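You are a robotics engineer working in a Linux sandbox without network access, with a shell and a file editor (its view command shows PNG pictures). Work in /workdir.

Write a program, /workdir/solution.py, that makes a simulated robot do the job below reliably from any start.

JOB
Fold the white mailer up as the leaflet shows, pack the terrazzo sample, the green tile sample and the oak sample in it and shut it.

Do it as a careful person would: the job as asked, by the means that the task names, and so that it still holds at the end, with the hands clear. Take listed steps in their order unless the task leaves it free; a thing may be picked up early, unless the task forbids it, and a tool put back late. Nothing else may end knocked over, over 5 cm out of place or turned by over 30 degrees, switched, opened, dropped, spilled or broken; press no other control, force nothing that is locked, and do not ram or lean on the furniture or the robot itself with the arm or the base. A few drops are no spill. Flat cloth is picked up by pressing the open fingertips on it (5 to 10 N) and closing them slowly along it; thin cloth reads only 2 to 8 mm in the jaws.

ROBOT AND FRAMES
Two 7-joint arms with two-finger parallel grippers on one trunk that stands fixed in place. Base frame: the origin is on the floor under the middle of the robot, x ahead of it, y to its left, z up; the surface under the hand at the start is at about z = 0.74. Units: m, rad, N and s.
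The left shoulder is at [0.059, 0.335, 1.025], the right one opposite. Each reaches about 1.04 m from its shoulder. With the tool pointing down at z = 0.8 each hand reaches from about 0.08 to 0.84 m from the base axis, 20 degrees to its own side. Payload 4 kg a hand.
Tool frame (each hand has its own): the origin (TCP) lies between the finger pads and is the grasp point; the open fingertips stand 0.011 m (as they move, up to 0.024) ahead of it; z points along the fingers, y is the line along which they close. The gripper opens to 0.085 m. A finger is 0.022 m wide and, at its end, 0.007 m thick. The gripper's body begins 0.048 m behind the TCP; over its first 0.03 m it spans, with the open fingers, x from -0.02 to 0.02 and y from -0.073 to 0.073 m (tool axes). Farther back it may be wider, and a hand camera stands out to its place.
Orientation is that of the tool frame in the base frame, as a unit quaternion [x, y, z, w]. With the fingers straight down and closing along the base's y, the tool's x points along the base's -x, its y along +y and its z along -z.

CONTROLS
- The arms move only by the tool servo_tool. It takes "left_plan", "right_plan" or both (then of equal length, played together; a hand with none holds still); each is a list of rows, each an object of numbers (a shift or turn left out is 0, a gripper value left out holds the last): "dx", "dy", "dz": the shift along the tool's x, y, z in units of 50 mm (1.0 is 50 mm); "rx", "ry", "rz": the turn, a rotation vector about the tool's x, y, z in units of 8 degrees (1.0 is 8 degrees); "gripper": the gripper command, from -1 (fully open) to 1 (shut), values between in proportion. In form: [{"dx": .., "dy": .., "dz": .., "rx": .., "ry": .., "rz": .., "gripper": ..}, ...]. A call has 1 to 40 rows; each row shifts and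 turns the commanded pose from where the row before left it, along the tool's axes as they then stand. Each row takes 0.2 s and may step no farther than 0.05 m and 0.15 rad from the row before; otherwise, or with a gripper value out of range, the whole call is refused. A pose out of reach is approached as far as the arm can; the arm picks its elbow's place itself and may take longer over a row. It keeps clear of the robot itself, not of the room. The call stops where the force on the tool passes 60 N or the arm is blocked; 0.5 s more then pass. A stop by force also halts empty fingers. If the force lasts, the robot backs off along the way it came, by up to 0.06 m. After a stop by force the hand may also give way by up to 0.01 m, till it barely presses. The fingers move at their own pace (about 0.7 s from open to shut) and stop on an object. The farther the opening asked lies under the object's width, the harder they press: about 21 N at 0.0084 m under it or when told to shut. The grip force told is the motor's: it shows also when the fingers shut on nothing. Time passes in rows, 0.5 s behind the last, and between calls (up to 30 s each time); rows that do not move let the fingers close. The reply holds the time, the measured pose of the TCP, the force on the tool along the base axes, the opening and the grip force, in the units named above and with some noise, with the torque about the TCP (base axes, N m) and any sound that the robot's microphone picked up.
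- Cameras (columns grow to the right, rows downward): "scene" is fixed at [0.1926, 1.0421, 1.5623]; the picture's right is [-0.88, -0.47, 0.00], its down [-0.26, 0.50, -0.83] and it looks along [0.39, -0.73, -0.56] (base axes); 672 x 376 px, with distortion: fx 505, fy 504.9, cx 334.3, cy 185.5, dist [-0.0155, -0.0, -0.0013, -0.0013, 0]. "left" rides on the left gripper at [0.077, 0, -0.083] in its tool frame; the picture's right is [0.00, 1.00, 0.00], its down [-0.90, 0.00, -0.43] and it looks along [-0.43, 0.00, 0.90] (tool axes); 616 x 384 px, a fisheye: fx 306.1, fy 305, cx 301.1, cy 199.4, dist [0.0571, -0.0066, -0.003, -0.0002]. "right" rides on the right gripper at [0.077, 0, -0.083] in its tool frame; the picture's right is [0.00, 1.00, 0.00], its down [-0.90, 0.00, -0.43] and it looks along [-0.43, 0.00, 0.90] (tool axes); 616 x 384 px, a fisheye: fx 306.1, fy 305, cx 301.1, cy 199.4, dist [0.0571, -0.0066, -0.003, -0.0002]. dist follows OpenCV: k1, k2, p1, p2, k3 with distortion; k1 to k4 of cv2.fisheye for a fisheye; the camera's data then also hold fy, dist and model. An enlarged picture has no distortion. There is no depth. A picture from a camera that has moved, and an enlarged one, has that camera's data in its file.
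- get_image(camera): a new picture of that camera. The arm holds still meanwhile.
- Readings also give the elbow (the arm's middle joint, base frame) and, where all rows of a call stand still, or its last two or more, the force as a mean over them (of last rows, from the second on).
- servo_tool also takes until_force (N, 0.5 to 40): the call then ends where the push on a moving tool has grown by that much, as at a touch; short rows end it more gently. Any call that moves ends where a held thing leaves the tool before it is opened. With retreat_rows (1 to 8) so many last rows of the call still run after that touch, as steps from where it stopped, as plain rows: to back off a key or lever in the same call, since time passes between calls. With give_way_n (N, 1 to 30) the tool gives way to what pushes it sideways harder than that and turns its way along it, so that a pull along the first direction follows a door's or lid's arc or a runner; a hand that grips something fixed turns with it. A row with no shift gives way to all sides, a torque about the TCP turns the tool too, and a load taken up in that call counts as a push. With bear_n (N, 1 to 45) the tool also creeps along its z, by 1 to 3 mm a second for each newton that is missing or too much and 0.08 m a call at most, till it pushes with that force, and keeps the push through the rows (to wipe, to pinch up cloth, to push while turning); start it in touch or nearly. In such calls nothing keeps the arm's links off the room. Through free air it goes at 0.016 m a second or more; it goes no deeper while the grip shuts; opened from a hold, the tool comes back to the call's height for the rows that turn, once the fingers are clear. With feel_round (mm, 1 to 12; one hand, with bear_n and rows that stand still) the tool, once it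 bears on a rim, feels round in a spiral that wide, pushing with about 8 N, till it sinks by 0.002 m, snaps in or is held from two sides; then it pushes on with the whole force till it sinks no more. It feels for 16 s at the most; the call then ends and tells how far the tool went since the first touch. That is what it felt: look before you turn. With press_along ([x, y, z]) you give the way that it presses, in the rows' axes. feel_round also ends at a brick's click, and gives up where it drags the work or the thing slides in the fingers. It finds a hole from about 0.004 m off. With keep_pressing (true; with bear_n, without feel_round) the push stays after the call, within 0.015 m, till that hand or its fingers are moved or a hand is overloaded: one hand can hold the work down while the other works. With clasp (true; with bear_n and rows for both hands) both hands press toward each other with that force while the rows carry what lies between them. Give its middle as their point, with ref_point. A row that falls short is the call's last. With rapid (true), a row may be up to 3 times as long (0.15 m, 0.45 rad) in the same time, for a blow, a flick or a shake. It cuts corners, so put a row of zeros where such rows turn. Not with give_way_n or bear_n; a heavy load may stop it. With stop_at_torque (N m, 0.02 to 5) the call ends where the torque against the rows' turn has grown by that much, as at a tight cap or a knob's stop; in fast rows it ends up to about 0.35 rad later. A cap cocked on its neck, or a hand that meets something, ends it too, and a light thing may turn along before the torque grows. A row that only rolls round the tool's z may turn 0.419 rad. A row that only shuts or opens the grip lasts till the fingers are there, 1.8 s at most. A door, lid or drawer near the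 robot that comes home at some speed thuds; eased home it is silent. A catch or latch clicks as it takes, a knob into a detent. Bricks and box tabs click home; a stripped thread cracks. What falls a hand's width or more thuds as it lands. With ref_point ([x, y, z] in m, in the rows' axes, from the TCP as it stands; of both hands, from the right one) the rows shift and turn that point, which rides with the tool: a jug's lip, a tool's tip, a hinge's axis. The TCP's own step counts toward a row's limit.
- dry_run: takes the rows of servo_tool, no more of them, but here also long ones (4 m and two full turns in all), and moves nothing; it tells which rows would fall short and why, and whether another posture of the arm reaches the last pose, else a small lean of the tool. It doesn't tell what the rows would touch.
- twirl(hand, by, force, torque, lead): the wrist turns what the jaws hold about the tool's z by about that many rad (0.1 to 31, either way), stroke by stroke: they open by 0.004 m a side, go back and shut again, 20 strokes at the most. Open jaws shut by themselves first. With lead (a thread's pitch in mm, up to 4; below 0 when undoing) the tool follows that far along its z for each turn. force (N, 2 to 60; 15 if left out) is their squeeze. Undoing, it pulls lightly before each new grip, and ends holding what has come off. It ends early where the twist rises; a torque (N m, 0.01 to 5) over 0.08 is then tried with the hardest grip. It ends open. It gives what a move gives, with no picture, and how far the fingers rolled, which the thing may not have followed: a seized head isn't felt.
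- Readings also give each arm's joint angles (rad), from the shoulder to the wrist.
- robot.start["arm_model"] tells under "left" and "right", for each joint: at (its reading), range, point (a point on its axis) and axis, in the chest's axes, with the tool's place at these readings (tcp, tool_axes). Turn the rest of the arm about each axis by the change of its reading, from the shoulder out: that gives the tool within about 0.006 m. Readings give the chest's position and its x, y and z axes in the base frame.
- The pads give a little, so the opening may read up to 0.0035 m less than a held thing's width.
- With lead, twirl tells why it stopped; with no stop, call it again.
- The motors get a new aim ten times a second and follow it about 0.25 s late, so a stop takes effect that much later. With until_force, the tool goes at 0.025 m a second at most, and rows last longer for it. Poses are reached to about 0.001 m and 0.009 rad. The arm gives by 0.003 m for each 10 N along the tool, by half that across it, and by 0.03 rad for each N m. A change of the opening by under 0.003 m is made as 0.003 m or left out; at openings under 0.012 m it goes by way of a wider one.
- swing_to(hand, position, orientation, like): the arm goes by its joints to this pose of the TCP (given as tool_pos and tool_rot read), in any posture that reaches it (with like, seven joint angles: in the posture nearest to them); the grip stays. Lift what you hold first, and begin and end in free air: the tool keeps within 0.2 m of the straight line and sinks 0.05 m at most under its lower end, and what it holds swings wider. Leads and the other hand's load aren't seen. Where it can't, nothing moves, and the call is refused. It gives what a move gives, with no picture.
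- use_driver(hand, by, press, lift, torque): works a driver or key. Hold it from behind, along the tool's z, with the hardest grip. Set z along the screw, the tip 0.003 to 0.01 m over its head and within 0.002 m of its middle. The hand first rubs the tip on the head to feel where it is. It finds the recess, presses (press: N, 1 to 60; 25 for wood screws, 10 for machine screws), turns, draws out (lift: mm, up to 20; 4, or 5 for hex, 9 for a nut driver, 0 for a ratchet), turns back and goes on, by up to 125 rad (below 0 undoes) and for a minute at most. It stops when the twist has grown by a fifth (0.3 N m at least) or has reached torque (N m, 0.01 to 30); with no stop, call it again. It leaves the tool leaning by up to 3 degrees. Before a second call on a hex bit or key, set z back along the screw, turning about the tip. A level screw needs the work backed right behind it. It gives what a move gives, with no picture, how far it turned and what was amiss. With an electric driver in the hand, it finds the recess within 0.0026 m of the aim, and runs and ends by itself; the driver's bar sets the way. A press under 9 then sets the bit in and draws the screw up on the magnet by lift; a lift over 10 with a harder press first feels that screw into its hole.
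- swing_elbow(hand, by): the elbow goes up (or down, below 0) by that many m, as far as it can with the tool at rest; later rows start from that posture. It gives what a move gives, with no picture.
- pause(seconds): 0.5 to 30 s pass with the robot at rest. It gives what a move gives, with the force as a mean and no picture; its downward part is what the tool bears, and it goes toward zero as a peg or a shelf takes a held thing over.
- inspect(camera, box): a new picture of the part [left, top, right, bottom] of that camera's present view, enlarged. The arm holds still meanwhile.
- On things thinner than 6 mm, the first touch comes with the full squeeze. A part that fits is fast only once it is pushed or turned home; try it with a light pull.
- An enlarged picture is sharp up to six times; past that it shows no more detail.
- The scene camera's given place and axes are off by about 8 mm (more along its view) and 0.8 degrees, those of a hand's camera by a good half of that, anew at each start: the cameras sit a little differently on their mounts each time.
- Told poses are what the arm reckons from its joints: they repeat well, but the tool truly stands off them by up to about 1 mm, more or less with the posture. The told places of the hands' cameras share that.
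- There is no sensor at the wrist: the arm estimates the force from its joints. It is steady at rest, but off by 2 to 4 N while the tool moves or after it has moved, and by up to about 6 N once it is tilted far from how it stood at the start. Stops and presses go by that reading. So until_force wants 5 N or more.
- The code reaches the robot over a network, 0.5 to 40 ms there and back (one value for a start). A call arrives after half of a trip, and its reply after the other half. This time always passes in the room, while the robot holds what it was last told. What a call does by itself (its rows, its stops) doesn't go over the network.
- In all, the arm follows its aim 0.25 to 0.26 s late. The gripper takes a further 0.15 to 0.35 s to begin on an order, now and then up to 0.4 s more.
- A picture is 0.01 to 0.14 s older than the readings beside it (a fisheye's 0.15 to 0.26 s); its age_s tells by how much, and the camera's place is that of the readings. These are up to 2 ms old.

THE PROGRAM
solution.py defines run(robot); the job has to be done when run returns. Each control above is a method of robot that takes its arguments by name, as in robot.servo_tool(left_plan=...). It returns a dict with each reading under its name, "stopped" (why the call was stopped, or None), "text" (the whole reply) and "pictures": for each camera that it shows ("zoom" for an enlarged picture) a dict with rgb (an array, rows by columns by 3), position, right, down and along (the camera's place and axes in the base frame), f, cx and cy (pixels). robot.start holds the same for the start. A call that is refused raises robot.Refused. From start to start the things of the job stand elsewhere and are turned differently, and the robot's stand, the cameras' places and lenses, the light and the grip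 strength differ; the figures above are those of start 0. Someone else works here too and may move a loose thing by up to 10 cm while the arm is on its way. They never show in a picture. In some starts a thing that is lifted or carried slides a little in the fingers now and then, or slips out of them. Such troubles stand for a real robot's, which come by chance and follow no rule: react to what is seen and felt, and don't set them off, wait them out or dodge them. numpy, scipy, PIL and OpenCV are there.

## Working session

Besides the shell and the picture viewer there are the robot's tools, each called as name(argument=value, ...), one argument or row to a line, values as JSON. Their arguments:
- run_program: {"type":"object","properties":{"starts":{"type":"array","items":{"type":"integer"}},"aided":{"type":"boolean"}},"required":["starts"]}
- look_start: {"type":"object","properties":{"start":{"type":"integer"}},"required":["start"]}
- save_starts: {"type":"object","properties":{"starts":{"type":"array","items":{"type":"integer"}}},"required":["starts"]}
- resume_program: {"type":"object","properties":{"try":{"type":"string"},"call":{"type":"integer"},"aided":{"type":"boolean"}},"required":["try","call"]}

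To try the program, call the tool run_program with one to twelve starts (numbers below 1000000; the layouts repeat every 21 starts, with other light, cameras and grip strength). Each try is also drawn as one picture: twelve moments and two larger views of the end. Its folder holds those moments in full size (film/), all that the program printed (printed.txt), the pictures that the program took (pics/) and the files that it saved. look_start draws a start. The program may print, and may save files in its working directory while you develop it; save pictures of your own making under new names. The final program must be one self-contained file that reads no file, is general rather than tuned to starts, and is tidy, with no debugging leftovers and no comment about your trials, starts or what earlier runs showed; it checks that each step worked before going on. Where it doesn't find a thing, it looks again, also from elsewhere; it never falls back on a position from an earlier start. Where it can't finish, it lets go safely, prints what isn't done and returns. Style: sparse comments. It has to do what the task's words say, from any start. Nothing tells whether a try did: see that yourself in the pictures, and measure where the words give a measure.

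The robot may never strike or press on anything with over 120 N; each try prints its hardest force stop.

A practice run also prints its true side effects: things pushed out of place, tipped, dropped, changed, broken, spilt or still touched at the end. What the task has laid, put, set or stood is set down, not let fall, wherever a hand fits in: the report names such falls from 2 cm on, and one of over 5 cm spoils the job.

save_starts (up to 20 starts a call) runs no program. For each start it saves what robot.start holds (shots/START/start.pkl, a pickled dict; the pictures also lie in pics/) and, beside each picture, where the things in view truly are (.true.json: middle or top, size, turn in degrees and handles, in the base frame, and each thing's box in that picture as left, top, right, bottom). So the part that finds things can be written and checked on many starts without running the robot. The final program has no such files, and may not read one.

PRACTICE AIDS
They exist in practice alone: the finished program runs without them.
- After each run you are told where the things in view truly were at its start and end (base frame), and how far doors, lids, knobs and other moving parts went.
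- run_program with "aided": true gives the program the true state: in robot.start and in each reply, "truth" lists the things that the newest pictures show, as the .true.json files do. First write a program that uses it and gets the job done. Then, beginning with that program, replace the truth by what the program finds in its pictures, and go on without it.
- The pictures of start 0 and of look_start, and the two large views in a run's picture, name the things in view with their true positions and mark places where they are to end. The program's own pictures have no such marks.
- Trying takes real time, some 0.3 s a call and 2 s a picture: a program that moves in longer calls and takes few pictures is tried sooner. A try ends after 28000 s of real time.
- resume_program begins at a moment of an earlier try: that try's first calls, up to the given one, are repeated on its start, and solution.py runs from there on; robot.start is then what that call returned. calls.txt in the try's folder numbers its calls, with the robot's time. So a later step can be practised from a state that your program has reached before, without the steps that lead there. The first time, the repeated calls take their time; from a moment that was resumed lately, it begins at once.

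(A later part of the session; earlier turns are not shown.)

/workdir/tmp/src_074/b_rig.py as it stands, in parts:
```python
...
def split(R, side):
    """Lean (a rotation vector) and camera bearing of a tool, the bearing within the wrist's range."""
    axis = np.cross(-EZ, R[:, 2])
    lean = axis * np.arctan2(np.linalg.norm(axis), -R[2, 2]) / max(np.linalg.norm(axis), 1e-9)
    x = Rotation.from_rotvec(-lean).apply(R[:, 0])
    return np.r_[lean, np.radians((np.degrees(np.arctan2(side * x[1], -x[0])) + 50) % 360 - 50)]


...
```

View /workdir/tmp/tops_075.png

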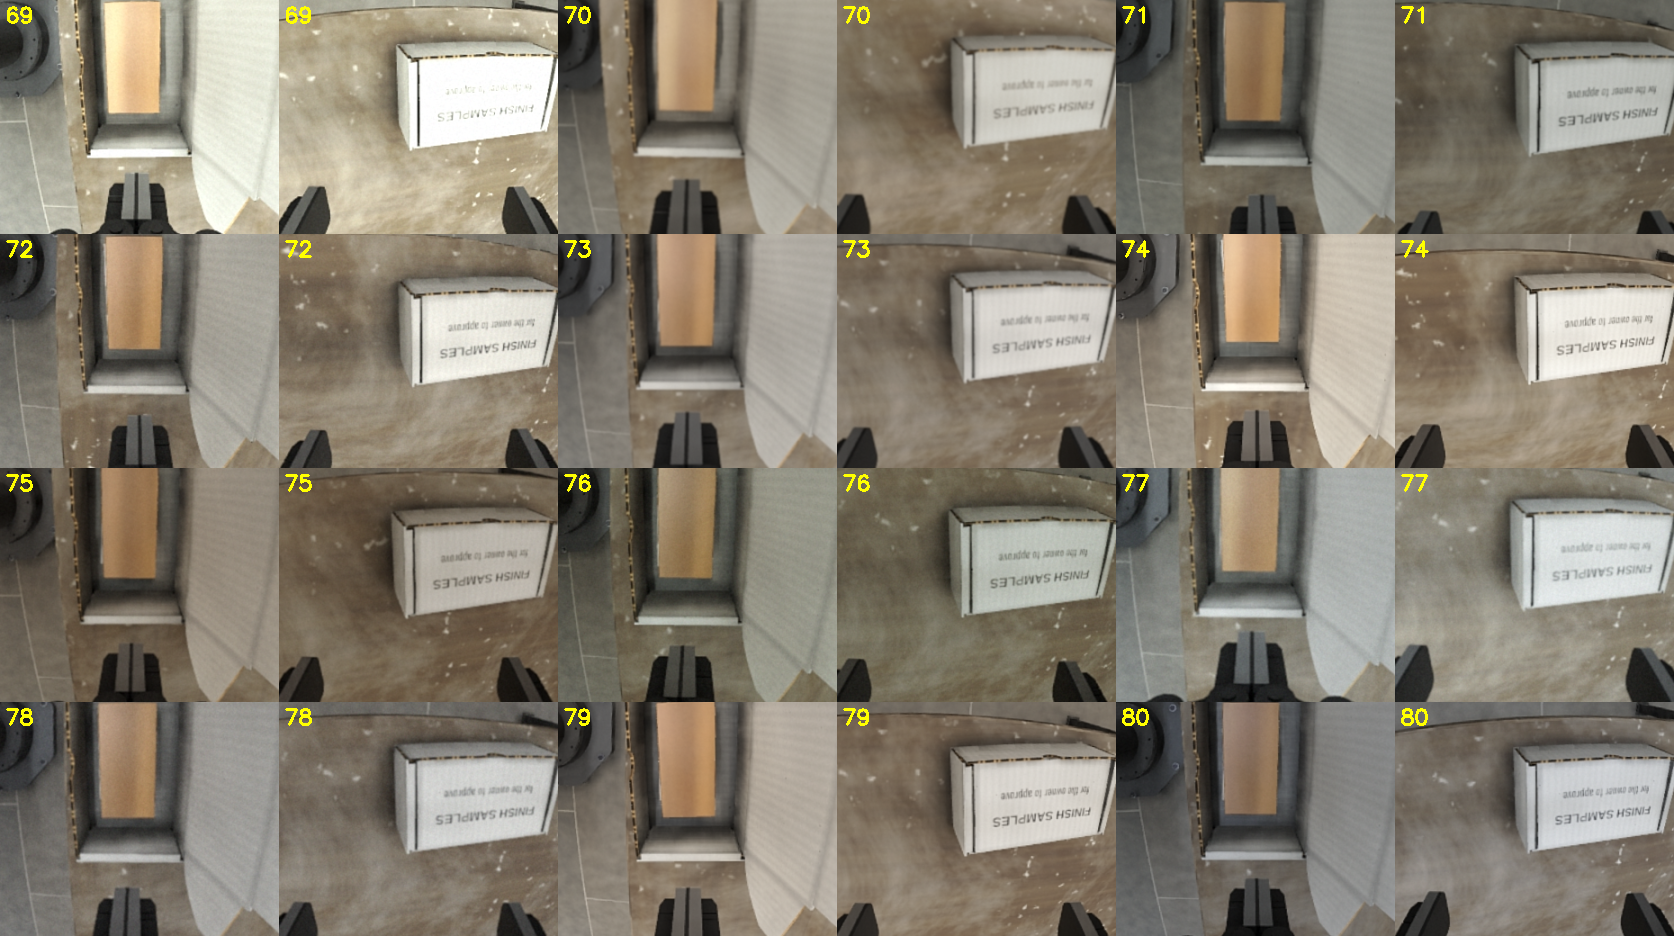

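run_program(
  starts=[81,82,83,84,85,86,87,88,89],
)

```text
start 81: the program ran to its end; ended at 1419 s after 663 calls; force stops 0; side effects: none; picture: runs/076_start81/film.png
truly, at the start (base frame, m): white mailer middle [0.558, -0.177, 0.741], turned -99.0 degrees; terrazzo sample middle [0.632, -0.394, 0.748], turned -86.0 degrees; white mailer inside top [0.562, -0.178, 0.743], turned -99.0 degrees; green tile sample middle [0.802, -0.42, 0.748], turned 72.0 degrees; oak sample middle [0.747, 0.196, 0.748], turned -57.0 degrees; white mailer left inner wall middle [0.591, 0.023, 0.741], turned to -0.0 degrees (shut 90.0, open 0.0); white mailer left wall top middle [0.585, -0.014, 0.741], turned to -0.0 degrees (shut 90.0, open 0.0); white mailer left outer wall middle [0.578, -0.051, 0.741], turned to -0.0 degrees (shut 90.0, open 0.0); white mailer right inner wall middle [0.525, -0.378, 0.741], turned to -0.0 degrees (shut 90.0, open 0.0); white mailer left front ear middle [0.493, -0.053, 0.741], turned to -0.0 degrees (shut 90.0, open 0.0); white mailer right wall top middle [0.531, -0.341, 0.741], turned to -0.0 degrees (shut 90.0, open 0.0); white mailer right outer wall middle [0.537, -0.304, 0.741], turned to -0.0 degrees (shut 90.0, open 0.0); white mailer left back ear middle [0.659, -0.08, 0.741], turned to 0.0 degrees (shut 90.0, open 0.0); white mailer right front ear middle [0.456, -0.275, 0.741], turned to -0.0 degrees (shut 90.0, open 0.0); white mailer right back ear middle [0.623, -0.302, 0.741], turned to 0.0 degrees (shut 90.0, open 0.0); white mailer front wall middle [0.473, -0.164, 0.741], turned to 0.0 degrees (shut 90.0, open 0.0)
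truly, at the end (base frame, m): white mailer left wall top middle [0.487, 0.085, 0.81], turned to 91.4 degrees (shut 90.0, open 0.0); white mailer right wall top middle [0.489, -0.096, 0.811], turned to 89.6 degrees (shut 90.0, open 0.0); white mailer left outer wall middle [0.487, 0.088, 0.776], turned to 89.6 degrees (shut 90.0, open 0.0); white mailer left lid wing middle [0.49, 0.077, 0.783], turned to 88.1 degrees (shut 90.0, open 0.0); white mailer right outer wall middle [0.489, -0.099, 0.776], turned to 89.6 degrees (shut 90.0, open 0.0); white mailer right lid wing middle [0.491, -0.088, 0.783], turned to 88.4 degrees (shut 90.0, open 0.0); white mailer left inner wall middle [0.487, 0.081, 0.777], turned to 89.0 degrees (shut 90.0, open 0.0); white mailer right inner wall middle [0.489, -0.092, 0.777], turned to 90.5 degrees (shut 90.0, open 0.0); white mailer lid middle [0.489, -0.006, 0.808], turned to 91.5 degrees (shut 90.0, open 0.0); white mailer front wall middle [0.436, -0.006, 0.776], turned to 89.3 degrees (shut 90.0, open 0.0); white mailer tuck flap middle [0.439, -0.006, 0.775], turned to 88.1 degrees (shut 90.0, open 0.0); white mailer back wall middle [0.539, -0.005, 0.776], turned to 91.1 degrees (shut 90.0, open 0.0)
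truly, parts that move: white mailer left inner wall turns from 90 (shut) to 0 (open) degrees: -0 at the start, -0 to 127.4 on the way, 89 at the end; white mailer left wall top turns from 90 (shut) to 0 (open) degrees: -0 at the start, -0.6 to 94.7 on the way, 91.4 at the end; white mailer left outer wall turns from 90 (shut) to 0 (open) degrees: -0 at the start, -1.6 to 90.4 on the way, 89.6 at the end; white mailer right inner wall turns from 90 (shut) to 0 (open) degrees: -0 at the start, -0 to 126.1 on the way, 90.5 at the end; white mailer left front ear turns from 90 (shut) to 0 (open) degrees: -0 at the start, -33.3 to 145.5 on the way, 89.5 at the end; white mailer right wall top turns from 90 (shut) to 0 (open) degrees: -0 at the start, -0.3 to 90.2 on the way, 89.6 at the end; white mailer right outer wall turns from 90 (shut) to 0 (open) degrees: -0 at the start, -0 to 90.4 on the way, 89.6 at the end; white mailer left back ear turns from 90 (shut) to 0 (open) degrees: 0 at the start, -13.1 to 144.9 on the way, 89.5 at the end
Backing off: the fingertips felt nothing.
Backing off: a move was cut short (stopped in row 7 (right hand): the held thing left the tool; the commanded pose is now the measured one).
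Backing off: a move was cut short (stopped in row 9 (right hand): the held thing left the tool; the commanded pose is now the measured one).
Backing off: a move was cut short (stopped in row 1 (left hand): the held thing left the tool; the commanded pose is now the measured one).
The mailer is folded, packed and shut.

start 82: the program ran to its end; ended at 1195 s after 518 calls; force stops 0; side effects: none; picture: runs/076_start82/film.png
truly, at the start (base frame, m): white mailer middle [0.571, 0.101, 0.741], turned -123.0 degrees; terrazzo sample middle [0.824, -0.232, 0.748], turned -70.0 degrees; white mailer inside top [0.574, 0.099, 0.743], turned -123.0 degrees; green tile sample middle [0.621, -0.255, 0.748], turned -88.0 degrees; oak sample middle [0.591, 0.39, 0.748], turned 69.0 degrees; white mailer left front ear middle [0.56, 0.242, 0.741], turned to -0.0 degrees (shut 90.0, open 0.0); white mailer front wall middle [0.499, 0.148, 0.741], turned to 0.0 degrees (shut 90.0, open 0.0); white mailer left outer wall middle [0.64, 0.209, 0.741], turned to -0.0 degrees (shut 90.0, open 0.0); white mailer left wall top middle [0.66, 0.241, 0.741], turned to -0.0 degrees (shut 90.0, open 0.0); white mailer right front ear middle [0.439, 0.052, 0.741], turned to -0.0 degrees (shut 90.0, open 0.0); white mailer left inner wall middle [0.68, 0.272, 0.741], turned to -0.0 degrees (shut 90.0, open 0.0); white mailer left back ear middle [0.703, 0.15, 0.741], turned to 0.0 degrees (shut 90.0, open 0.0); white mailer back wall middle [0.643, 0.055, 0.741], turned to -0.0 degrees (shut 90.0, open 0.0); white mailer right inner wall middle [0.461, -0.069, 0.741], turned to -0.0 degrees (shut 90.0, open 0.0); white mailer right outer wall middle [0.501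, -0.006, 0.741], turned to -0.0 degrees (shut 90.0, open 0.0); white mailer right wall top middle [0.481, -0.038, 0.741], turned to -0.0 degrees (shut 90.0, open 0.0)
truly, at the end (base frame, m): white mailer left wall top middle [0.494, 0.088, 0.81], turned to 93.0 degrees (shut 90.0, open 0.0); white mailer right wall top middle [0.495, -0.093, 0.81], turned to 93.2 degrees (shut 90.0, open 0.0); white mailer left outer wall middle [0.494, 0.091, 0.776], turned to 89.6 degrees (shut 90.0, open 0.0); white mailer left lid wing middle [0.496, 0.08, 0.783], turned to 88.1 degrees (shut 90.0, open 0.0); white mailer right outer wall middle [0.495, -0.096, 0.776], turned to 89.6 degrees (shut 90.0, open 0.0); white mailer right lid wing middle [0.497, -0.085, 0.783], turned to 88.1 degrees (shut 90.0, open 0.0); white mailer left inner wall middle [0.494, 0.084, 0.777], turned to 87.4 degrees (shut 90.0, open 0.0); white mailer right inner wall middle [0.495, -0.089, 0.776], turned to 87.2 degrees (shut 90.0, open 0.0); white mailer lid middle [0.495, -0.003, 0.808], turned to 91.5 degrees (shut 90.0, open 0.0); white mailer front wall middle [0.443, -0.003, 0.776], turned to 89.3 degrees (shut 90.0, open 0.0); white mailer tuck flap middle [0.446, -0.003, 0.775], turned to 88.1 degrees (shut 90.0, open 0.0); white mailer back wall middle [0.545, -0.002, 0.776], turned to 91.1 degrees (shut 90.0, open 0.0)
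truly, parts that move: white mailer left front ear turns from 90 (shut) to 0 (open) degrees: -0 at the start, -36.5 to 146.3 on the way, 89.5 at the end; white mailer front wall turns from 90 (shut) to 0 (open) degrees: 0 at the start, 0 to 149.2 on the way, 89.3 at the end; white mailer left outer wall turns from 90 (shut) to 0 (open) degrees: -0 at the start, -1.9 to 90.4 on the way, 89.6 at the end; white mailer left wall top turns from 90 (shut) to 0 (open) degrees: -0 at the start, -0.5 to 93.5 on the way, 93 at the end; white mailer right front ear turns from 90 (shut) to 0 (open) degrees: -0 at the start, -36.5 to 143.2 on the way, 89.5 at the end; white mailer left inner wall turns from 90 (shut) to 0 (open) degrees: -0 at the start, -0 to 127 on the way, 87.4 at the end; white mailer left back ear turns from 90 (shut) to 0 (open) degrees: 0 at the start, -13 to 145.7 on the way, 89.5 at the end; white mailer back wall turns from 90 (shut) to 0 (open) degrees: -0 at the start, -0 to 102.8 on the way, 91.1 at the end
The mailer is folded, packed and shut.

start 83: the program ran to its end; ended at 1373 s after 614 calls; force stops 0; side effects: none; picture: runs/076_start83/film.png
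truly, at the start (base frame, m): white mailer middle [0.664, -0.043, 0.741], turned 131.0 degrees; terrazzo sample middle [0.818, -0.313, 0.748], turned -52.0 degrees; white mailer inside top [0.661, -0.045, 0.743], turned 131.0 degrees; green tile sample middle [0.578, -0.337, 0.748], turned 14.0 degrees; oak sample middle [0.751, 0.207, 0.748], turned 122.0 degrees; white mailer right inner wall middle [0.53, 0.11, 0.741], turned to -0.0 degrees (shut 90.0, open 0.0); white mailer right wall top middle [0.555, 0.082, 0.741], turned to -0.0 degrees (shut 90.0, open 0.0); white mailer right outer wall middle [0.579, 0.054, 0.741], turned to -0.0 degrees (shut 90.0, open 0.0); white mailer right back ear middle [0.526, -0.013, 0.741], turned to 0.0 degrees (shut 90.0, open 0.0); white mailer right front ear middle [0.653, 0.098, 0.741], turned to -0.0 degrees (shut 90.0, open 0.0); white mailer tuck flap middle [0.474, -0.208, 0.741], turned to -0.0 degrees (shut 90.0, open 0.0); white mailer right lid wing middle [0.465, -0.073, 0.741], turned to 0.0 degrees (shut 90.0, open 0.0); white mailer lid middle [0.535, -0.155, 0.741], turned to -0.0 degrees (shut 90.0, open 0.0); white mailer left lid wing middle [0.606, -0.235, 0.741], turned to 0.0 degrees (shut 90.0, open 0.0); white mailer back wall middle [0.599, -0.099, 0.741], turned to -0.0 degrees (shut 90.0, open 0.0); white mailer front wall middle [0.728, 0.014, 0.741], turned to 0.0 degrees (shut 90.0, open 0.0)
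truly, at the end (base frame, m): white mailer left wall top middle [0.524, 0.084, 0.81], turned to 93.1 degrees (shut 90.0, open 0.0); white mailer right wall top middle [0.529, -0.096, 0.81], turned to 93.3 degrees (shut 90.0, open 0.0); white mailer left outer wall middle [0.524, 0.088, 0.776], turned to 89.6 degrees (shut 90.0, open 0.0); white mailer left lid wing middle [0.526, 0.077, 0.783], turned to 88.1 degrees (shut 90.0, open 0.0); white mailer right outer wall middle [0.529, -0.099, 0.776], turned to 89.6 degrees (shut 90.0, open 0.0); white mailer right lid wing middle [0.531, -0.089, 0.783], turned to 88.1 degrees (shut 90.0, open 0.0); white mailer left inner wall middle [0.524, 0.081, 0.777], turned to 87.3 degrees (shut 90.0, open 0.0); white mailer right inner wall middle [0.529, -0.093, 0.776], turned to 87.1 degrees (shut 90.0, open 0.0); white mailer lid middle [0.527, -0.006, 0.808], turned to 91.5 degrees (shut 90.0, open 0.0); white mailer front wall middle [0.475, -0.007, 0.776], turned to 89.3 degrees (shut 90.0, open 0.0); white mailer tuck flap middle [0.478, -0.007, 0.775], turned to 88.1 degrees (shut 90.0, open 0.0); white mailer back wall middle [0.578, -0.004, 0.776], turned to 91.1 degrees (shut 90.0, open 0.0)
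truly, parts that move: white mailer right inner wall turns from 90 (shut) to 0 (open) degrees: -0 at the start, -0 to 124.9 on the way, 87.1 at the end; white mailer right wall top turns from 90 (shut) to 0 (open) degrees: -0 at the start, -0.3 to 93.5 on the way, 93.3 at the end; white mailer right outer wall turns from 90 (shut) to 0 (open) degrees: -0 at the start, -0 to 90.4 on the way, 89.6 at the end; white mailer right back ear turns from 90 (shut) to 0 (open) degrees: 0 at the start, -1.1 to 143.6 on the way, 89.4 at the end; white mailer right front ear turns from 90 (shut) to 0 (open) degrees: -0 at the start, -28.2 to 146.1 on the way, 89.4 at the end; white mailer tuck flap turns from 90 (shut) to 0 (open) degrees: -0 at the start, -2.8 to 120.3 on the way, 88.1 at the end; white mailer right lid wing turns from 90 (shut) to 0 (open) degrees: 0 at the start, 0 to 93.3 on the way, 88.1 at the end; white mailer lid turns from 90 (shut) to 0 (open) degrees: -0 at the start, -37.5 to 91.5 on the way, 91.5 at the end
The mailer is folded, packed and shut.

start 84: the program ran to its end; ended at 1414 s after 634 calls; force stops 0; side effects: none; picture: runs/076_start84/film.png
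truly, at the start (base frame, m): white mailer middle [0.66, 0.039, 0.741], turned 103.0 degrees; terrazzo sample middle [0.727, -0.218, 0.748], turned -169.0 degrees; white mailer inside top [0.656, 0.038, 0.743], turned 103.0 degrees; green tile sample middle [0.617, -0.429, 0.748], turned 108.0 degrees; oak sample middle [0.599, 0.391, 0.748], turned 33.0 degrees; white mailer right lid wing middle [0.471, 0.106, 0.741], turned to 0.0 degrees (shut 90.0, open 0.0); white mailer left lid wing middle [0.518, -0.103, 0.741], turned to 0.0 degrees (shut 90.0, open 0.0); white mailer right back ear middle [0.553, 0.13, 0.741], turned to 0.0 degrees (shut 90.0, open 0.0); white mailer left back ear middle [0.602, -0.089, 0.741], turned to 0.0 degrees (shut 90.0, open 0.0); white mailer lid middle [0.494, 0.002, 0.741], turned to -0.0 degrees (shut 90.0, open 0.0); white mailer right inner wall middle [0.615, 0.237, 0.741], turned to -0.0 degrees (shut 90.0, open 0.0); white mailer tuck flap middle [0.415, -0.016, 0.741], turned to -0.0 degrees (shut 90.0, open 0.0); white mailer right wall top middle [0.623, 0.201, 0.741], turned to -0.0 degrees (shut 90.0, open 0.0); white mailer left inner wall middle [0.705, -0.159, 0.741], turned to -0.0 degrees (shut 90.0, open 0.0); white mailer left wall top middle [0.696, -0.123, 0.741], turned to -0.0 degrees (shut 90.0, open 0.0); white mailer right outer wall middle [0.632, 0.164, 0.741], turned to -0.0 degrees (shut 90.0, open 0.0)
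truly, at the end (base frame, m): white mailer left wall top middle [0.477, 0.085, 0.81], turned to 93.0 degrees (shut 90.0, open 0.0); white mailer right wall top middle [0.481, -0.096, 0.81], turned to 93.2 degrees (shut 90.0, open 0.0); white mailer left outer wall middle [0.477, 0.088, 0.776], turned to 89.6 degrees (shut 90.0, open 0.0); white mailer right outer wall middle [0.481, -0.099, 0.776], turned to 89.6 degrees (shut 90.0, open 0.0); white mailer left lid wing middle [0.48, 0.077, 0.783], turned to 88.1 degrees (shut 90.0, open 0.0); white mailer right lid wing middle [0.483, -0.088, 0.783], turned to 88.1 degrees (shut 90.0, open 0.0); white mailer left inner wall middle [0.477, 0.081, 0.777], turned to 87.4 degrees (shut 90.0, open 0.0); white mailer right inner wall middle [0.481, -0.092, 0.776], turned to 87.2 degrees (shut 90.0, open 0.0); white mailer lid middle [0.479, -0.005, 0.808], turned to 91.5 degrees (shut 90.0, open 0.0); white mailer front wall middle [0.427, -0.006, 0.776], turned to 89.2 degrees (shut 90.0, open 0.0); white mailer tuck flap middle [0.43, -0.006, 0.775], turned to 88.1 degrees (shut 90.0, open 0.0); white mailer back wall middle [0.53, -0.005, 0.776], turned to 91.1 degrees (shut 90.0, open 0.0)
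truly, parts that move: white mailer right lid wing turns from 90 (shut) to 0 (open) degrees: 0 at the start, 0 to 94.6 on the way, 88.1 at the end; white mailer left lid wing turns from 90 (shut) to 0 (open) degrees: 0 at the start, 0 to 93.1 on the way, 88.1 at the end; white mailer right back ear turns from 90 (shut) to 0 (open) degrees: 0 at the start, -1 to 142.5 on the way, 89.5 at the end; white mailer left back ear turns from 90 (shut) to 0 (open) degrees: 0 at the start, -11.1 to 145.8 on the way, 89.5 at the end; white mailer lid turns from 90 (shut) to 0 (open) degrees: -0 at the start, -37.9 to 91.5 on the way, 91.5 at the end; white mailer right inner wall turns from 90 (shut) to 0 (open) degrees: -0 at the start, -0 to 123 on the way, 87.2 at the end; white mailer tuck flap turns from 90 (shut) to 0 (open) degrees: -0 at the start, -2.6 to 120.3 on the way, 88.1 at the end; white mailer right wall top turns from 90 (shut) to 0 (open) degrees: -0 at the start, -0.3 to 93.5 on the way, 93.2 at the end
Backing off: a move was cut short (stopped in row 12 (left hand): the held thing left the tool; the commanded pose is now the measured one).
The mailer is folded, packed and shut.

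start 85: the program ran to its end; ended at 1359 s after 598 calls; force stops 0; side effects: none; picture: runs/076_start85/film.png
truly, at the start (base frame, m): white mailer middle [0.689, -0.111, 0.741], turned 106.0 degrees; terrazzo sample middle [0.622, -0.355, 0.748], turned 89.0 degrees; white mailer inside top [0.685, -0.112, 0.743], turned 106.0 degrees; green tile sample middle [0.822, -0.39, 0.748], turned 72.0 degrees; oak sample middle [0.826, 0.3, 0.748], turned -129.0 degrees; white mailer left lid wing middle [0.556, -0.261, 0.741], turned to 0.0 degrees (shut 90.0, open 0.0); white mailer tuck flap middle [0.448, -0.181, 0.741], turned to -0.0 degrees (shut 90.0, open 0.0); white mailer lid middle [0.525, -0.159, 0.741], turned to -0.0 degrees (shut 90.0, open 0.0); white mailer left back ear middle [0.639, -0.243, 0.741], turned to 0.0 degrees (shut 90.0, open 0.0); white mailer right inner wall middle [0.633, 0.084, 0.741], turned to -0.0 degrees (shut 90.0, open 0.0); white mailer right back ear middle [0.576, -0.026, 0.741], turned to 0.0 degrees (shut 90.0, open 0.0); white mailer right wall top middle [0.643, 0.048, 0.741], turned to -0.0 degrees (shut 90.0, open 0.0); white mailer back wall middle [0.606, -0.135, 0.741], turned to -0.0 degrees (shut 90.0, open 0.0); white mailer right outer wall middle [0.653, 0.012, 0.741], turned to -0.0 degrees (shut 90.0, open 0.0); white mailer right lid wing middle [0.496, -0.055, 0.741], turned to 0.0 degrees (shut 90.0, open 0.0); white mailer left outer wall middle [0.724, -0.234, 0.741], turned to -0.0 degrees (shut 90.0, open 0.0)
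truly, at the end (base frame, m): white mailer right wall top middle [0.493, -0.097, 0.81], turned to 93.1 degrees (shut 90.0, open 0.0); white mailer left wall top middle [0.489, 0.084, 0.81], turned to 93.1 degrees (shut 90.0, open 0.0); white mailer right outer wall middle [0.493, -0.1, 0.776], turned to 89.6 degrees (shut 90.0, open 0.0); white mailer right lid wing middle [0.495, -0.089, 0.783], turned to 88.1 degrees (shut 90.0, open 0.0); white mailer left outer wall middle [0.489, 0.087, 0.776], turned to 89.6 degrees (shut 90.0, open 0.0); white mailer left lid wing middle [0.491, 0.076, 0.783], turned to 88.1 degrees (shut 90.0, open 0.0); white mailer right inner wall middle [0.493, -0.093, 0.777], turned to 87.3 degrees (shut 90.0, open 0.0); white mailer left inner wall middle [0.489, 0.08, 0.777], turned to 87.3 degrees (shut 90.0, open 0.0); white mailer lid middle [0.491, -0.007, 0.808], turned to 91.5 degrees (shut 90.0, open 0.0); white mailer front wall middle [0.439, -0.008, 0.776], turned to 89.3 degrees (shut 90.0, open 0.0); white mailer tuck flap middle [0.442, -0.008, 0.775], turned to 88.1 degrees (shut 90.0, open 0.0); white mailer back wall middle [0.542, -0.005, 0.776], turned to 91.1 degrees (shut 90.0, open 0.0)
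truly, parts that move: white mailer left lid wing turns from 90 (shut) to 0 (open) degrees: 0 at the start, 0 to 94.1 on the way, 88.1 at the end; white mailer tuck flap turns from 90 (shut) to 0 (open) degrees: -0 at the start, -2.7 to 119.5 on the way, 88.1 at the end; white mailer lid turns from 90 (shut) to 0 (open) degrees: -0 at the start, -38.4 to 91.5 on the way, 91.5 at the end; white mailer left back ear turns from 90 (shut) to 0 (open) degrees: 0 at the start, -13 to 145.8 on the way, 89.5 at the end; white mailer right inner wall turns from 90 (shut) to 0 (open) degrees: -0 at the start, -0 to 125.1 on the way, 87.3 at the end; white mailer right back ear turns from 90 (shut) to 0 (open) degrees: 0 at the start, -1.1 to 146.5 on the way, 89.4 at the end; white mailer right wall top turns from 90 (shut) to 0 (open) degrees: -0 at the start, -0.3 to 94.7 on the way, 93.1 at the end; white mailer back wall turns from 90 (shut) to 0 (open) degrees: -0 at the start, -0 to 100.4 on the way, 91.1 at the end
The mailer is folded, packed and shut.

start 86: the program ran to its end; ended at 1168 s after 516 calls; force stops 0; side effects: none; picture: runs/076_start86/film.png
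truly, at the start (base frame, m): white mailer middle [0.597, -0.017, 0.741], turned -96.0 degrees; terrazzo sample middle [0.745, -0.249, 0.748], turned -16.0 degrees; white mailer inside top [0.601, -0.018, 0.743], turned -96.0 degrees; green tile sample middle [0.643, -0.361, 0.748], turned -31.0 degrees; oak sample middle [0.689, 0.275, 0.748], turned 137.0 degrees; white mailer right inner wall middle [0.575, -0.219, 0.741], turned to -0.0 degrees (shut 90.0, open 0.0); white mailer right wall top middle [0.579, -0.182, 0.741], turned to -0.0 degrees (shut 90.0, open 0.0); white mailer right outer wall middle [0.583, -0.144, 0.741], turned to -0.0 degrees (shut 90.0, open 0.0); white mailer right front ear middle [0.501, -0.12, 0.741], turned to -0.0 degrees (shut 90.0, open 0.0); white mailer right back ear middle [0.669, -0.138, 0.741], turned to 0.0 degrees (shut 90.0, open 0.0); white mailer left front ear middle [0.526, 0.104, 0.741], turned to -0.0 degrees (shut 90.0, open 0.0); white mailer right lid wing middle [0.754, -0.143, 0.741], turned to 0.0 degrees (shut 90.0, open 0.0); white mailer front wall middle [0.512, -0.008, 0.741], turned to 0.0 degrees (shut 90.0, open 0.0); white mailer left wall top middle [0.616, 0.148, 0.741], turned to -0.0 degrees (shut 90.0, open 0.0); white mailer left outer wall middle [0.612, 0.11, 0.741], turned to -0.0 degrees (shut 90.0, open 0.0); white mailer left inner wall middle [0.62, 0.184, 0.741], turned to -0.0 degrees (shut 90.0, open 0.0)
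truly, at the end (base frame, m): white mailer left wall top middle [0.475, 0.083, 0.81], turned to 93.2 degrees (shut 90.0, open 0.0); white mailer right wall top middle [0.486, -0.097, 0.81], turned to 93.1 degrees (shut 90.0, open 0.0); white mailer left outer wall middle [0.475, 0.086, 0.776], turned to 89.6 degrees (shut 90.0, open 0.0); white mailer right outer wall middle [0.486, -0.1, 0.776], turned to 89.6 degrees (shut 90.0, open 0.0); white mailer left lid wing middle [0.478, 0.076, 0.783], turned to 88.1 degrees (shut 90.0, open 0.0); white mailer right lid wing middle [0.488, -0.089, 0.783], turned to 88.1 degrees (shut 90.0, open 0.0); white mailer left inner wall middle [0.475, 0.08, 0.776], turned to 87.2 degrees (shut 90.0, open 0.0); white mailer right inner wall middle [0.486, -0.094, 0.776], turned to 87.2 degrees (shut 90.0, open 0.0); white mailer lid middle [0.481, -0.007, 0.808], turned to 91.5 degrees (shut 90.0, open 0.0); white mailer front wall middle [0.429, -0.01, 0.776], turned to 89.3 degrees (shut 90.0, open 0.0); white mailer tuck flap middle [0.432, -0.01, 0.775], turned to 88.1 degrees (shut 90.0, open 0.0); white mailer back wall middle [0.531, -0.004, 0.776], turned to 91.1 degrees (shut 90.0, open 0.0)
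truly, parts that move: white mailer right inner wall turns from 90 (shut) to 0 (open) degrees: -0 at the start, -0 to 126.3 on the way, 87.2 at the end; white mailer right wall top turns from 90 (shut) to 0 (open) degrees: -0 at the start, -0.3 to 94.3 on the way, 93.1 at the end; white mailer right outer wall turns from 90 (shut) to 0 (open) degrees: -0 at the start, -0 to 90.4 on the way, 89.6 at the end; white mailer right front ear turns from 90 (shut) to 0 (open) degrees: -0 at the start, -29.3 to 145.1 on the way, 89.5 at the end; white mailer right back ear turns from 90 (shut) to 0 (open) degrees: 0 at the start, -0.9 to 142.4 on the way, 89.5 at the end; white mailer left front ear turns from 90 (shut) to 0 (open) degrees: -0 at the start, -29.3 to 146.8 on the way, 89.5 at the end; white mailer right lid wing turns from 90 (shut) to 0 (open) degrees: 0 at the start, -0.1 to 94.1 on the way, 88.1 at the end; white mailer front wall turns from 90 (shut) to 0 (open) degrees: 0 at the start, 0 to 147.5 on the way, 89.3 at the end
Backing off: a move was cut short (stopped in row 14 (left hand): the held thing left the tool; the commanded pose is now the measured one).
The mailer is folded, packed and shut.

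start 87: the program ran to its end; ended at 1207 s after 523 calls; force stops 0; side effects: none; picture: runs/076_start87/film.png
truly, at the start (base frame, m): white mailer middle [0.577, 0.04, 0.741], turned -116.0 degrees; terrazzo sample middle [0.769, -0.22, 0.748], turned 0.0 degrees; white mailer inside top [0.58, 0.039, 0.743], turned -116.0 degrees; green tile sample middle [0.825, -0.393, 0.748], turned 148.0 degrees; oak sample middle [0.848, 0.221, 0.748], turned 109.0 degrees; white mailer right inner wall middle [0.486, -0.141, 0.741], turned to -0.0 degrees (shut 90.0, open 0.0); white mailer right wall top middle [0.503, -0.108, 0.741], turned to -0.0 degrees (shut 90.0, open 0.0); white mailer right outer wall middle [0.519, -0.074, 0.741], turned to -0.0 degrees (shut 90.0, open 0.0); white mailer right back ear middle [0.602, -0.098, 0.741], turned to 0.0 degrees (shut 90.0, open 0.0); white mailer front wall middle [0.5, 0.079, 0.741], turned to 0.0 degrees (shut 90.0, open 0.0); white mailer left front ear middle [0.551, 0.179, 0.741], turned to -0.0 degrees (shut 90.0, open 0.0); white mailer right front ear middle [0.451, -0.023, 0.741], turned to -0.0 degrees (shut 90.0, open 0.0); white mailer right lid wing middle [0.681, -0.131, 0.741], turned to 0.0 degrees (shut 90.0, open 0.0); white mailer left outer wall middle [0.634, 0.155, 0.741], turned to -0.0 degrees (shut 90.0, open 0.0); white mailer left wall top middle [0.65, 0.189, 0.741], turned to -0.0 degrees (shut 90.0, open 0.0); white mailer back wall middle [0.654, 0.002, 0.741], turned to -0.0 degrees (shut 90.0, open 0.0)
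truly, at the end (base frame, m): white mailer left wall top middle [0.514, 0.092, 0.81], turned to 93.3 degrees (shut 90.0, open 0.0); white mailer right wall top middle [0.515, -0.088, 0.81], turned to 93.4 degrees (shut 90.0, open 0.0); white mailer left outer wall middle [0.514, 0.095, 0.776], turned to 89.6 degrees (shut 90.0, open 0.0); white mailer left lid wing middle [0.516, 0.085, 0.783], turned to 88.1 degrees (shut 90.0, open 0.0); white mailer right outer wall middle [0.515, -0.092, 0.776], turned to 89.6 degrees (shut 90.0, open 0.0); white mailer right lid wing middle [0.517, -0.081, 0.783], turned to 88.1 degrees (shut 90.0, open 0.0); white mailer left inner wall middle [0.514, 0.089, 0.776], turned to 87.0 degrees (shut 90.0, open 0.0); white mailer right inner wall middle [0.515, -0.085, 0.776], turned to 87.0 degrees (shut 90.0, open 0.0); white mailer lid middle [0.514, 0.002, 0.808], turned to 91.5 degrees (shut 90.0, open 0.0); white mailer front wall middle [0.462, 0.002, 0.776], turned to 89.3 degrees (shut 90.0, open 0.0); white mailer tuck flap middle [0.465, 0.002, 0.775], turned to 88.1 degrees (shut 90.0, open 0.0); white mailer back wall middle [0.565, 0.002, 0.776], turned to 91.1 degrees (shut 90.0, open 0.0)
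truly, parts that move: white mailer right inner wall turns from 90 (shut) to 0 (open) degrees: -0 at the start, -0 to 124.6 on the way, 87 at the end; white mailer right wall top turns from 90 (shut) to 0 (open) degrees: -0 at the start, -0.3 to 93.5 on the way, 93.4 at the end; white mailer right outer wall turns from 90 (shut) to 0 (open) degrees: -0 at the start, -0 to 90.4 on the way, 89.6 at the end; white mailer right back ear turns from 90 (shut) to 0 (open) degrees: 0 at the start, -0.9 to 143 on the way, 89.5 at the end; white mailer front wall turns from 90 (shut) to 0 (open) degrees: 0 at the start, 0 to 146.4 on the way, 89.3 at the end; white mailer left front ear turns from 90 (shut) to 0 (open) degrees: -0 at the start, -27.5 to 146.3 on the way, 89.5 at the end; white mailer right front ear turns from 90 (shut) to 0 (open) degrees: -0 at the start, -27.5 to 144.7 on the way, 89.5 at the end; white mailer right lid wing turns from 90 (shut) to 0 (open) degrees: 0 at the start, 0 to 93.7 on the way, 88.1 at the end
The mailer is folded, packed and shut.

start 88: the program ran to its end; ended at 1138 s after 502 calls; force stops 0; side effects: none; picture: runs/076_start88/film.png
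truly, at the start (base frame, m): white mailer middle [0.568, 0.154, 0.741], turned -108.0 degrees; terrazzo sample middle [0.637, -0.215, 0.748], turned -153.0 degrees; white mailer inside top [0.571, 0.152, 0.743], turned -108.0 degrees; green tile sample middle [0.672, -0.343, 0.748], turned -124.0 degrees; oak sample middle [0.576, 0.436, 0.748], turned 44.0 degrees; white mailer right inner wall middle [0.506, -0.04, 0.741], turned to -0.0 degrees (shut 90.0, open 0.0); white mailer front wall middle [0.486, 0.18, 0.741], turned to 0.0 degrees (shut 90.0, open 0.0); white mailer left front ear middle [0.521, 0.287, 0.741], turned to -0.0 degrees (shut 90.0, open 0.0); white mailer right wall top middle [0.517, -0.005, 0.741], turned to -0.0 degrees (shut 90.0, open 0.0); white mailer left outer wall middle [0.606, 0.276, 0.741], turned to -0.0 degrees (shut 90.0, open 0.0); white mailer right outer wall middle [0.529, 0.032, 0.741], turned to -0.0 degrees (shut 90.0, open 0.0); white mailer right back ear middle [0.614, 0.021, 0.741], turned to 0.0 degrees (shut 90.0, open 0.0); white mailer left wall top middle [0.618, 0.312, 0.741], turned to -0.0 degrees (shut 90.0, open 0.0); white mailer right front ear middle [0.453, 0.072, 0.741], turned to -0.0 degrees (shut 90.0, open 0.0); white mailer left inner wall middle [0.629, 0.347, 0.741], turned to -0.0 degrees (shut 90.0, open 0.0); white mailer left back ear middle [0.682, 0.235, 0.741], turned to 0.0 degrees (shut 90.0, open 0.0)
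truly, at the end (base frame, m): white mailer right wall top middle [0.484, -0.09, 0.811], turned to 89.1 degrees (shut 90.0, open 0.0); white mailer left wall top middle [0.488, 0.09, 0.811], turned to 89.4 degrees (shut 90.0, open 0.0); white mailer right outer wall middle [0.484, -0.094, 0.776], turned to 89.6 degrees (shut 90.0, open 0.0); white mailer right lid wing middle [0.486, -0.083, 0.783], turned to 88.7 degrees (shut 90.0, open 0.0); white mailer left outer wall middle [0.489, 0.093, 0.776], turned to 89.6 degrees (shut 90.0, open 0.0); white mailer left lid wing middle [0.49, 0.082, 0.783], turned to 88.5 degrees (shut 90.0, open 0.0); white mailer right inner wall middle [0.484, -0.087, 0.777], turned to 90.8 degrees (shut 90.0, open 0.0); white mailer left inner wall middle [0.488, 0.087, 0.777], turned to 90.6 degrees (shut 90.0, open 0.0); white mailer lid middle [0.487, 0.0, 0.808], turned to 91.5 degrees (shut 90.0, open 0.0); white mailer front wall middle [0.434, 0.001, 0.776], turned to 89.3 degrees (shut 90.0, open 0.0); white mailer tuck flap middle [0.437, 0.001, 0.775], turned to 88.1 degrees (shut 90.0, open 0.0); white mailer back wall middle [0.537, -0.001, 0.776], turned to 91.1 degrees (shut 90.0, open 0.0)
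truly, parts that move: white mailer right inner wall turns from 90 (shut) to 0 (open) degrees: -0 at the start, -0 to 124.1 on the way, 90.8 at the end; white mailer front wall turns from 90 (shut) to 0 (open) degrees: 0 at the start, 0 to 147 on the way, 89.3 at the end; white mailer left front ear turns from 90 (shut) to 0 (open) degrees: -0 at the start, -27.9 to 146.3 on the way, 89.5 at the end; white mailer right wall top turns from 90 (shut) to 0 (open) degrees: -0 at the start, -0.3 to 89.3 on the way, 89.1 at the end; white mailer left outer wall turns from 90 (shut) to 0 (open) degrees: -0 at the start, -1.4 to 90.5 on the way, 89.6 at the end; white mailer right outer wall turns from 90 (shut) to 0 (open) degrees: -0 at the start, -0 to 90.4 on the way, 89.6 at the end; white mailer right back ear turns from 90 (shut) to 0 (open) degrees: 0 at the start, -0.8 to 144.4 on the way, 89.5 at the end; white mailer left wall top turns from 90 (shut) to 0 (open) degrees: -0 at the start, -0.5 to 89.7 on the way, 89.4 at the end
The mailer is folded, packed and shut.

start 89: the program ran to its end; ended at 1328 s after 579 calls; force stops 0; side effects: none; picture: runs/076_start89/film.png
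truly, at the start (base frame, m): white mailer middle [0.577, -0.106, 0.741], turned 36.0 degrees; terrazzo sample middle [0.767, -0.209, 0.748], turned -9.0 degrees; white mailer inside top [0.575, -0.103, 0.743], turned 36.0 degrees; green tile sample middle [0.689, -0.357, 0.748], turned -161.0 degrees; oak sample middle [0.596, 0.331, 0.748], turned 129.0 degrees; white mailer right lid wing middle [0.564, 0.094, 0.741], turned to 0.0 degrees (shut 90.0, open 0.0); white mailer tuck flap middle [0.429, 0.097, 0.741], turned to -0.0 degrees (shut 90.0, open 0.0); white mailer left front ear middle [0.536, -0.241, 0.741], turned to -0.0 degrees (shut 90.0, open 0.0); white mailer lid middle [0.477, 0.032, 0.741], turned to -0.0 degrees (shut 90.0, open 0.0); white mailer right back ear middle [0.618, 0.029, 0.741], turned to 0.0 degrees (shut 90.0, open 0.0); white mailer back wall middle [0.526, -0.036, 0.741], turned to -0.0 degrees (shut 90.0, open 0.0); white mailer left inner wall middle [0.413, -0.226, 0.741], turned to -0.0 degrees (shut 90.0, open 0.0); white mailer left wall top middle [0.443, -0.204, 0.741], turned to -0.0 degrees (shut 90.0, open 0.0); white mailer front wall middle [0.628, -0.175, 0.741], turned to 0.0 degrees (shut 90.0, open 0.0); white mailer left outer wall middle [0.474, -0.181, 0.741], turned to -0.0 degrees (shut 90.0, open 0.0); white mailer left lid wing middle [0.39, -0.032, 0.741], turned to 0.0 degrees (shut 90.0, open 0.0)
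truly, at the end (base frame, m): white mailer left wall top middle [0.48, 0.077, 0.81], turned to 93.4 degrees (shut 90.0, open 0.0); white mailer right wall top middle [0.492, -0.103, 0.81], turned to 93.5 degrees (shut 90.0, open 0.0); white mailer left outer wall middle [0.48, 0.08, 0.776], turned to 89.6 degrees (shut 90.0, open 0.0); white mailer left lid wing middle [0.483, 0.07, 0.783], turned to 88.6 degrees (shut 90.0, open 0.0); white mailer right outer wall middle [0.493, -0.106, 0.776], turned to 89.6 degrees (shut 90.0, open 0.0); white mailer right lid wing middle [0.494, -0.095, 0.783], turned to 88.6 degrees (shut 90.0, open 0.0); white mailer left inner wall middle [0.481, 0.073, 0.776], turned to 86.5 degrees (shut 90.0, open 0.0); white mailer right inner wall middle [0.492, -0.1, 0.776], turned to 86.3 degrees (shut 90.0, open 0.0); white mailer lid middle [0.487, -0.013, 0.808], turned to 91.5 degrees (shut 90.0, open 0.0); white mailer front wall middle [0.435, -0.017, 0.776], turned to 89.3 degrees (shut 90.0, open 0.0); white mailer tuck flap middle [0.438, -0.016, 0.775], turned to 88.1 degrees (shut 90.0, open 0.0); white mailer back wall middle [0.537, -0.01, 0.776], turned to 91.1 degrees (shut 90.0, open 0.0)
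truly, parts that move: white mailer right lid wing turns from 90 (shut) to 0 (open) degrees: 0 at the start, 0 to 94 on the way, 88.6 at the end; white mailer tuck flap turns from 90 (shut) to 0 (open) degrees: -0 at the start, -2.8 to 122 on the way, 88.1 at the end; white mailer left front ear turns from 90 (shut) to 0 (open) degrees: -0 at the start, -27.9 to 149 on the way, 89.5 at the end; white mailer lid turns from 90 (shut) to 0 (open) degrees: -0 at the start, -37.5 to 91.5 on the way, 91.5 at the end; white mailer right back ear turns from 90 (shut) to 0 (open) degrees: 0 at the start, -0.9 to 143.3 on the way, 89.5 at the end; white mailer back wall turns from 90 (shut) to 0 (open) degrees: -0 at the start, -0 to 95.6 on the way, 91.1 at the end; white mailer left inner wall turns from 90 (shut) to 0 (open) degrees: -0 at the start, -0 to 126.1 on the way, 86.5 at the end; white mailer left wall top turns from 90 (shut) to 0 (open) degrees: -0 at the start, -0.6 to 93.4 on the way, 93.4 at the end
The mailer is folded, packed and shut.
```

```bash
cd /workdir; ls runs/075_start75/pics | grep png | head -30 | tr '\n' ' '; python3 - <<'P'
import cv2,glob,numpy as np
def row(fs,tag):
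    out=[]
    for f in fs:
        im=cv2.resize(cv2.imread(f),(400,250),interpolation=cv2.INTER_AREA)
        cv2.putText(im,tag+' '+f.split('/')[-1][:-4],(5,22),0,.6,(0,255,255),2); out.append(im)
    return np.hstack(out)
a=sorted(glob.glob('runs/075_start75/pics/*_right.png'))
b=sorted(glob.glob('runs/075_start75/pics/*_left.png'))
cv2.imwrite('tmp/a.png',np.vstack([row(a[2:6],'75'),row(b[2:6],'75'),row(['runs/075_start70/pics/%s.png'%n for n in('418_right','434_right','446_right','451_right')],'70')]))
P
```

```text
000_left.png 000_right.png 000_scene.png 006_right.png 007_left.png 011_right.png 012_left.png 015_right.png 016_left.png 023_right.png 024_left.png 031_right.png 032_left.png 051_right.png 052_left.png 059_right.png 060_left.png 067_right.png 068_left.png 079_right.png 080_left.png 091_right.png 092_left.png 095_right.png 096_left.png 100_right.png 101_left.png 104_right.png 105_left.png 112_right.png 
```

View /workdir/tmp/a.png

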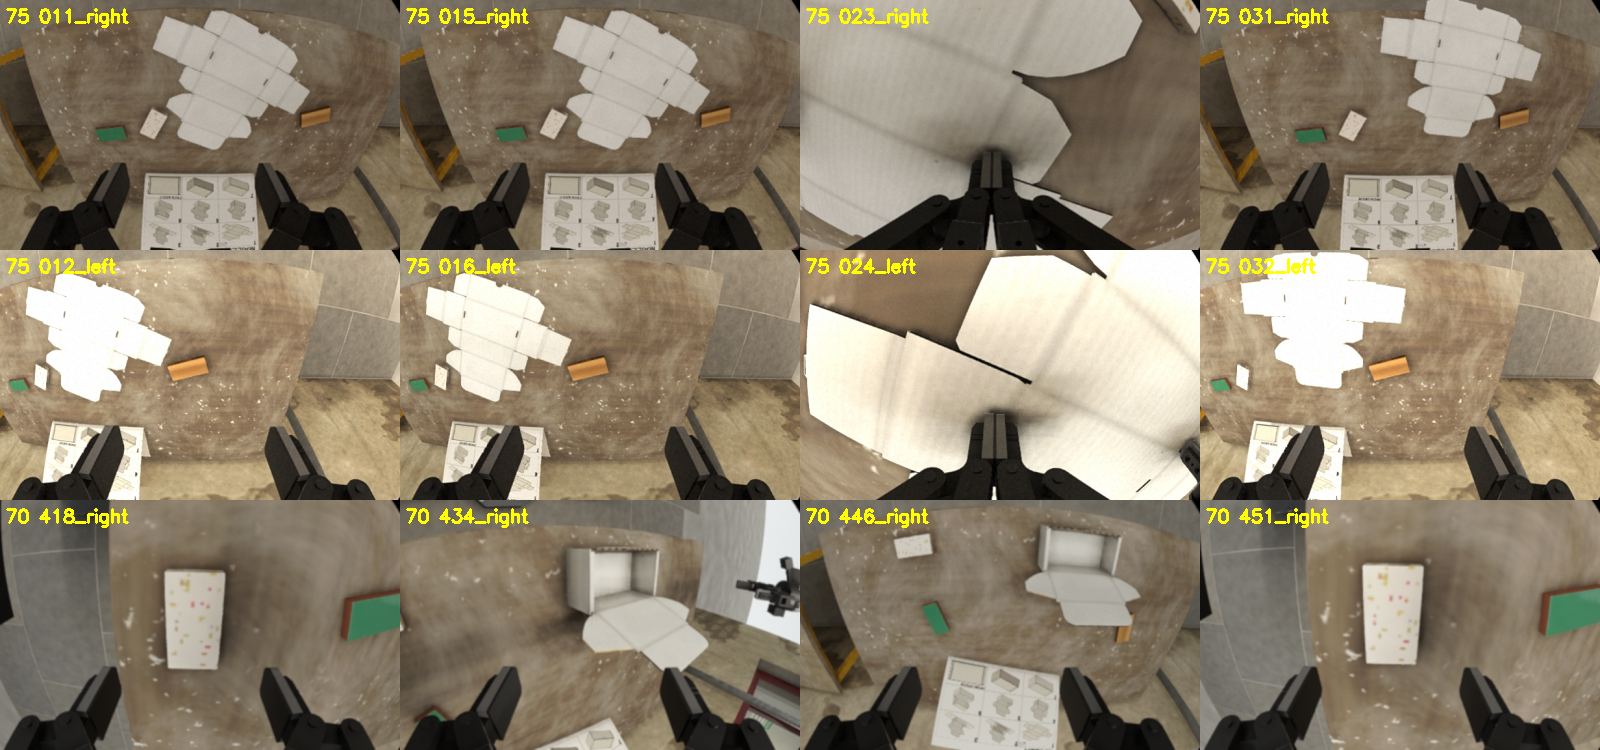

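```bash
cd /workdir; ls runs/076_start81/pics | grep right.png | head -16 | tr '\n' ' '; python3 - <<'P'
import cv2,glob,numpy as np
ims=[]
for s in range(81,90):
    fs=sorted(glob.glob(f'runs/076_start{s}/pics/*.png'))
    pair=[]
    for f in fs[-13],fs[-2]:
        im=cv2.imread(f)[20:280,150:460]; im=cv2.resize(im,(250,210),interpolation=cv2.INTER_AREA)
        cv2.putText(im,str(s),(5,22),0,.7,(0,255,255),2); pair.append(im)
    ims.append(np.hstack(pair))
top=np.vstack([np.hstack(ims[i:i+3]) for i in range(0,9,3)])
e=[]
for s in range(81,90):
    im=cv2.resize(cv2.imread(glob.glob(f'runs/076_start{s}/film/11_*.png')[0]),(300,168),interpolation=cv2.INTER_AREA)
    cv2.putText(im,str(s),(5,22),0,.7,(0,255,255),2); e.append(im)
e.append(e[0]*0)
cv2.imwrite('tmp/tops_076.png',np.vstack([top,np.hstack(e[:5]),np.hstack(e[5:])]))
def row(fs,tag):
    out=[]
    for f in fs:
        im=cv2.resize(cv2.imread(f),(385,240),interpolation=cv2.INTER_AREA)
        cv2.putText(im,tag+' '+f.split('/')[-1][:-4],(5,22),0,.6,(0,255,255),2); out.append(im)
    return np.hstack(out)
a=sorted(glob.glob('runs/075_start75/pics/*_right.png'))
b=sorted(glob.glob('runs/076_start81/pics/*_right.png'))
cv2.imwrite('tmp/a.png',np.vstack([row(a[5:9],'75'),row(b[3:7],'81'),row(b[7:11],'81')]))
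P
cmp solution.py runs/076_start89/solution.py && echo same
```

```text
000_right.png 007_right.png 012_right.png 016_right.png 024_right.png 032_right.png 040_right.png 048_right.png 068_right.png 080_right.png 084_right.png 089_right.png 093_right.png 101_right.png 115_right.png 120_right.png same
```

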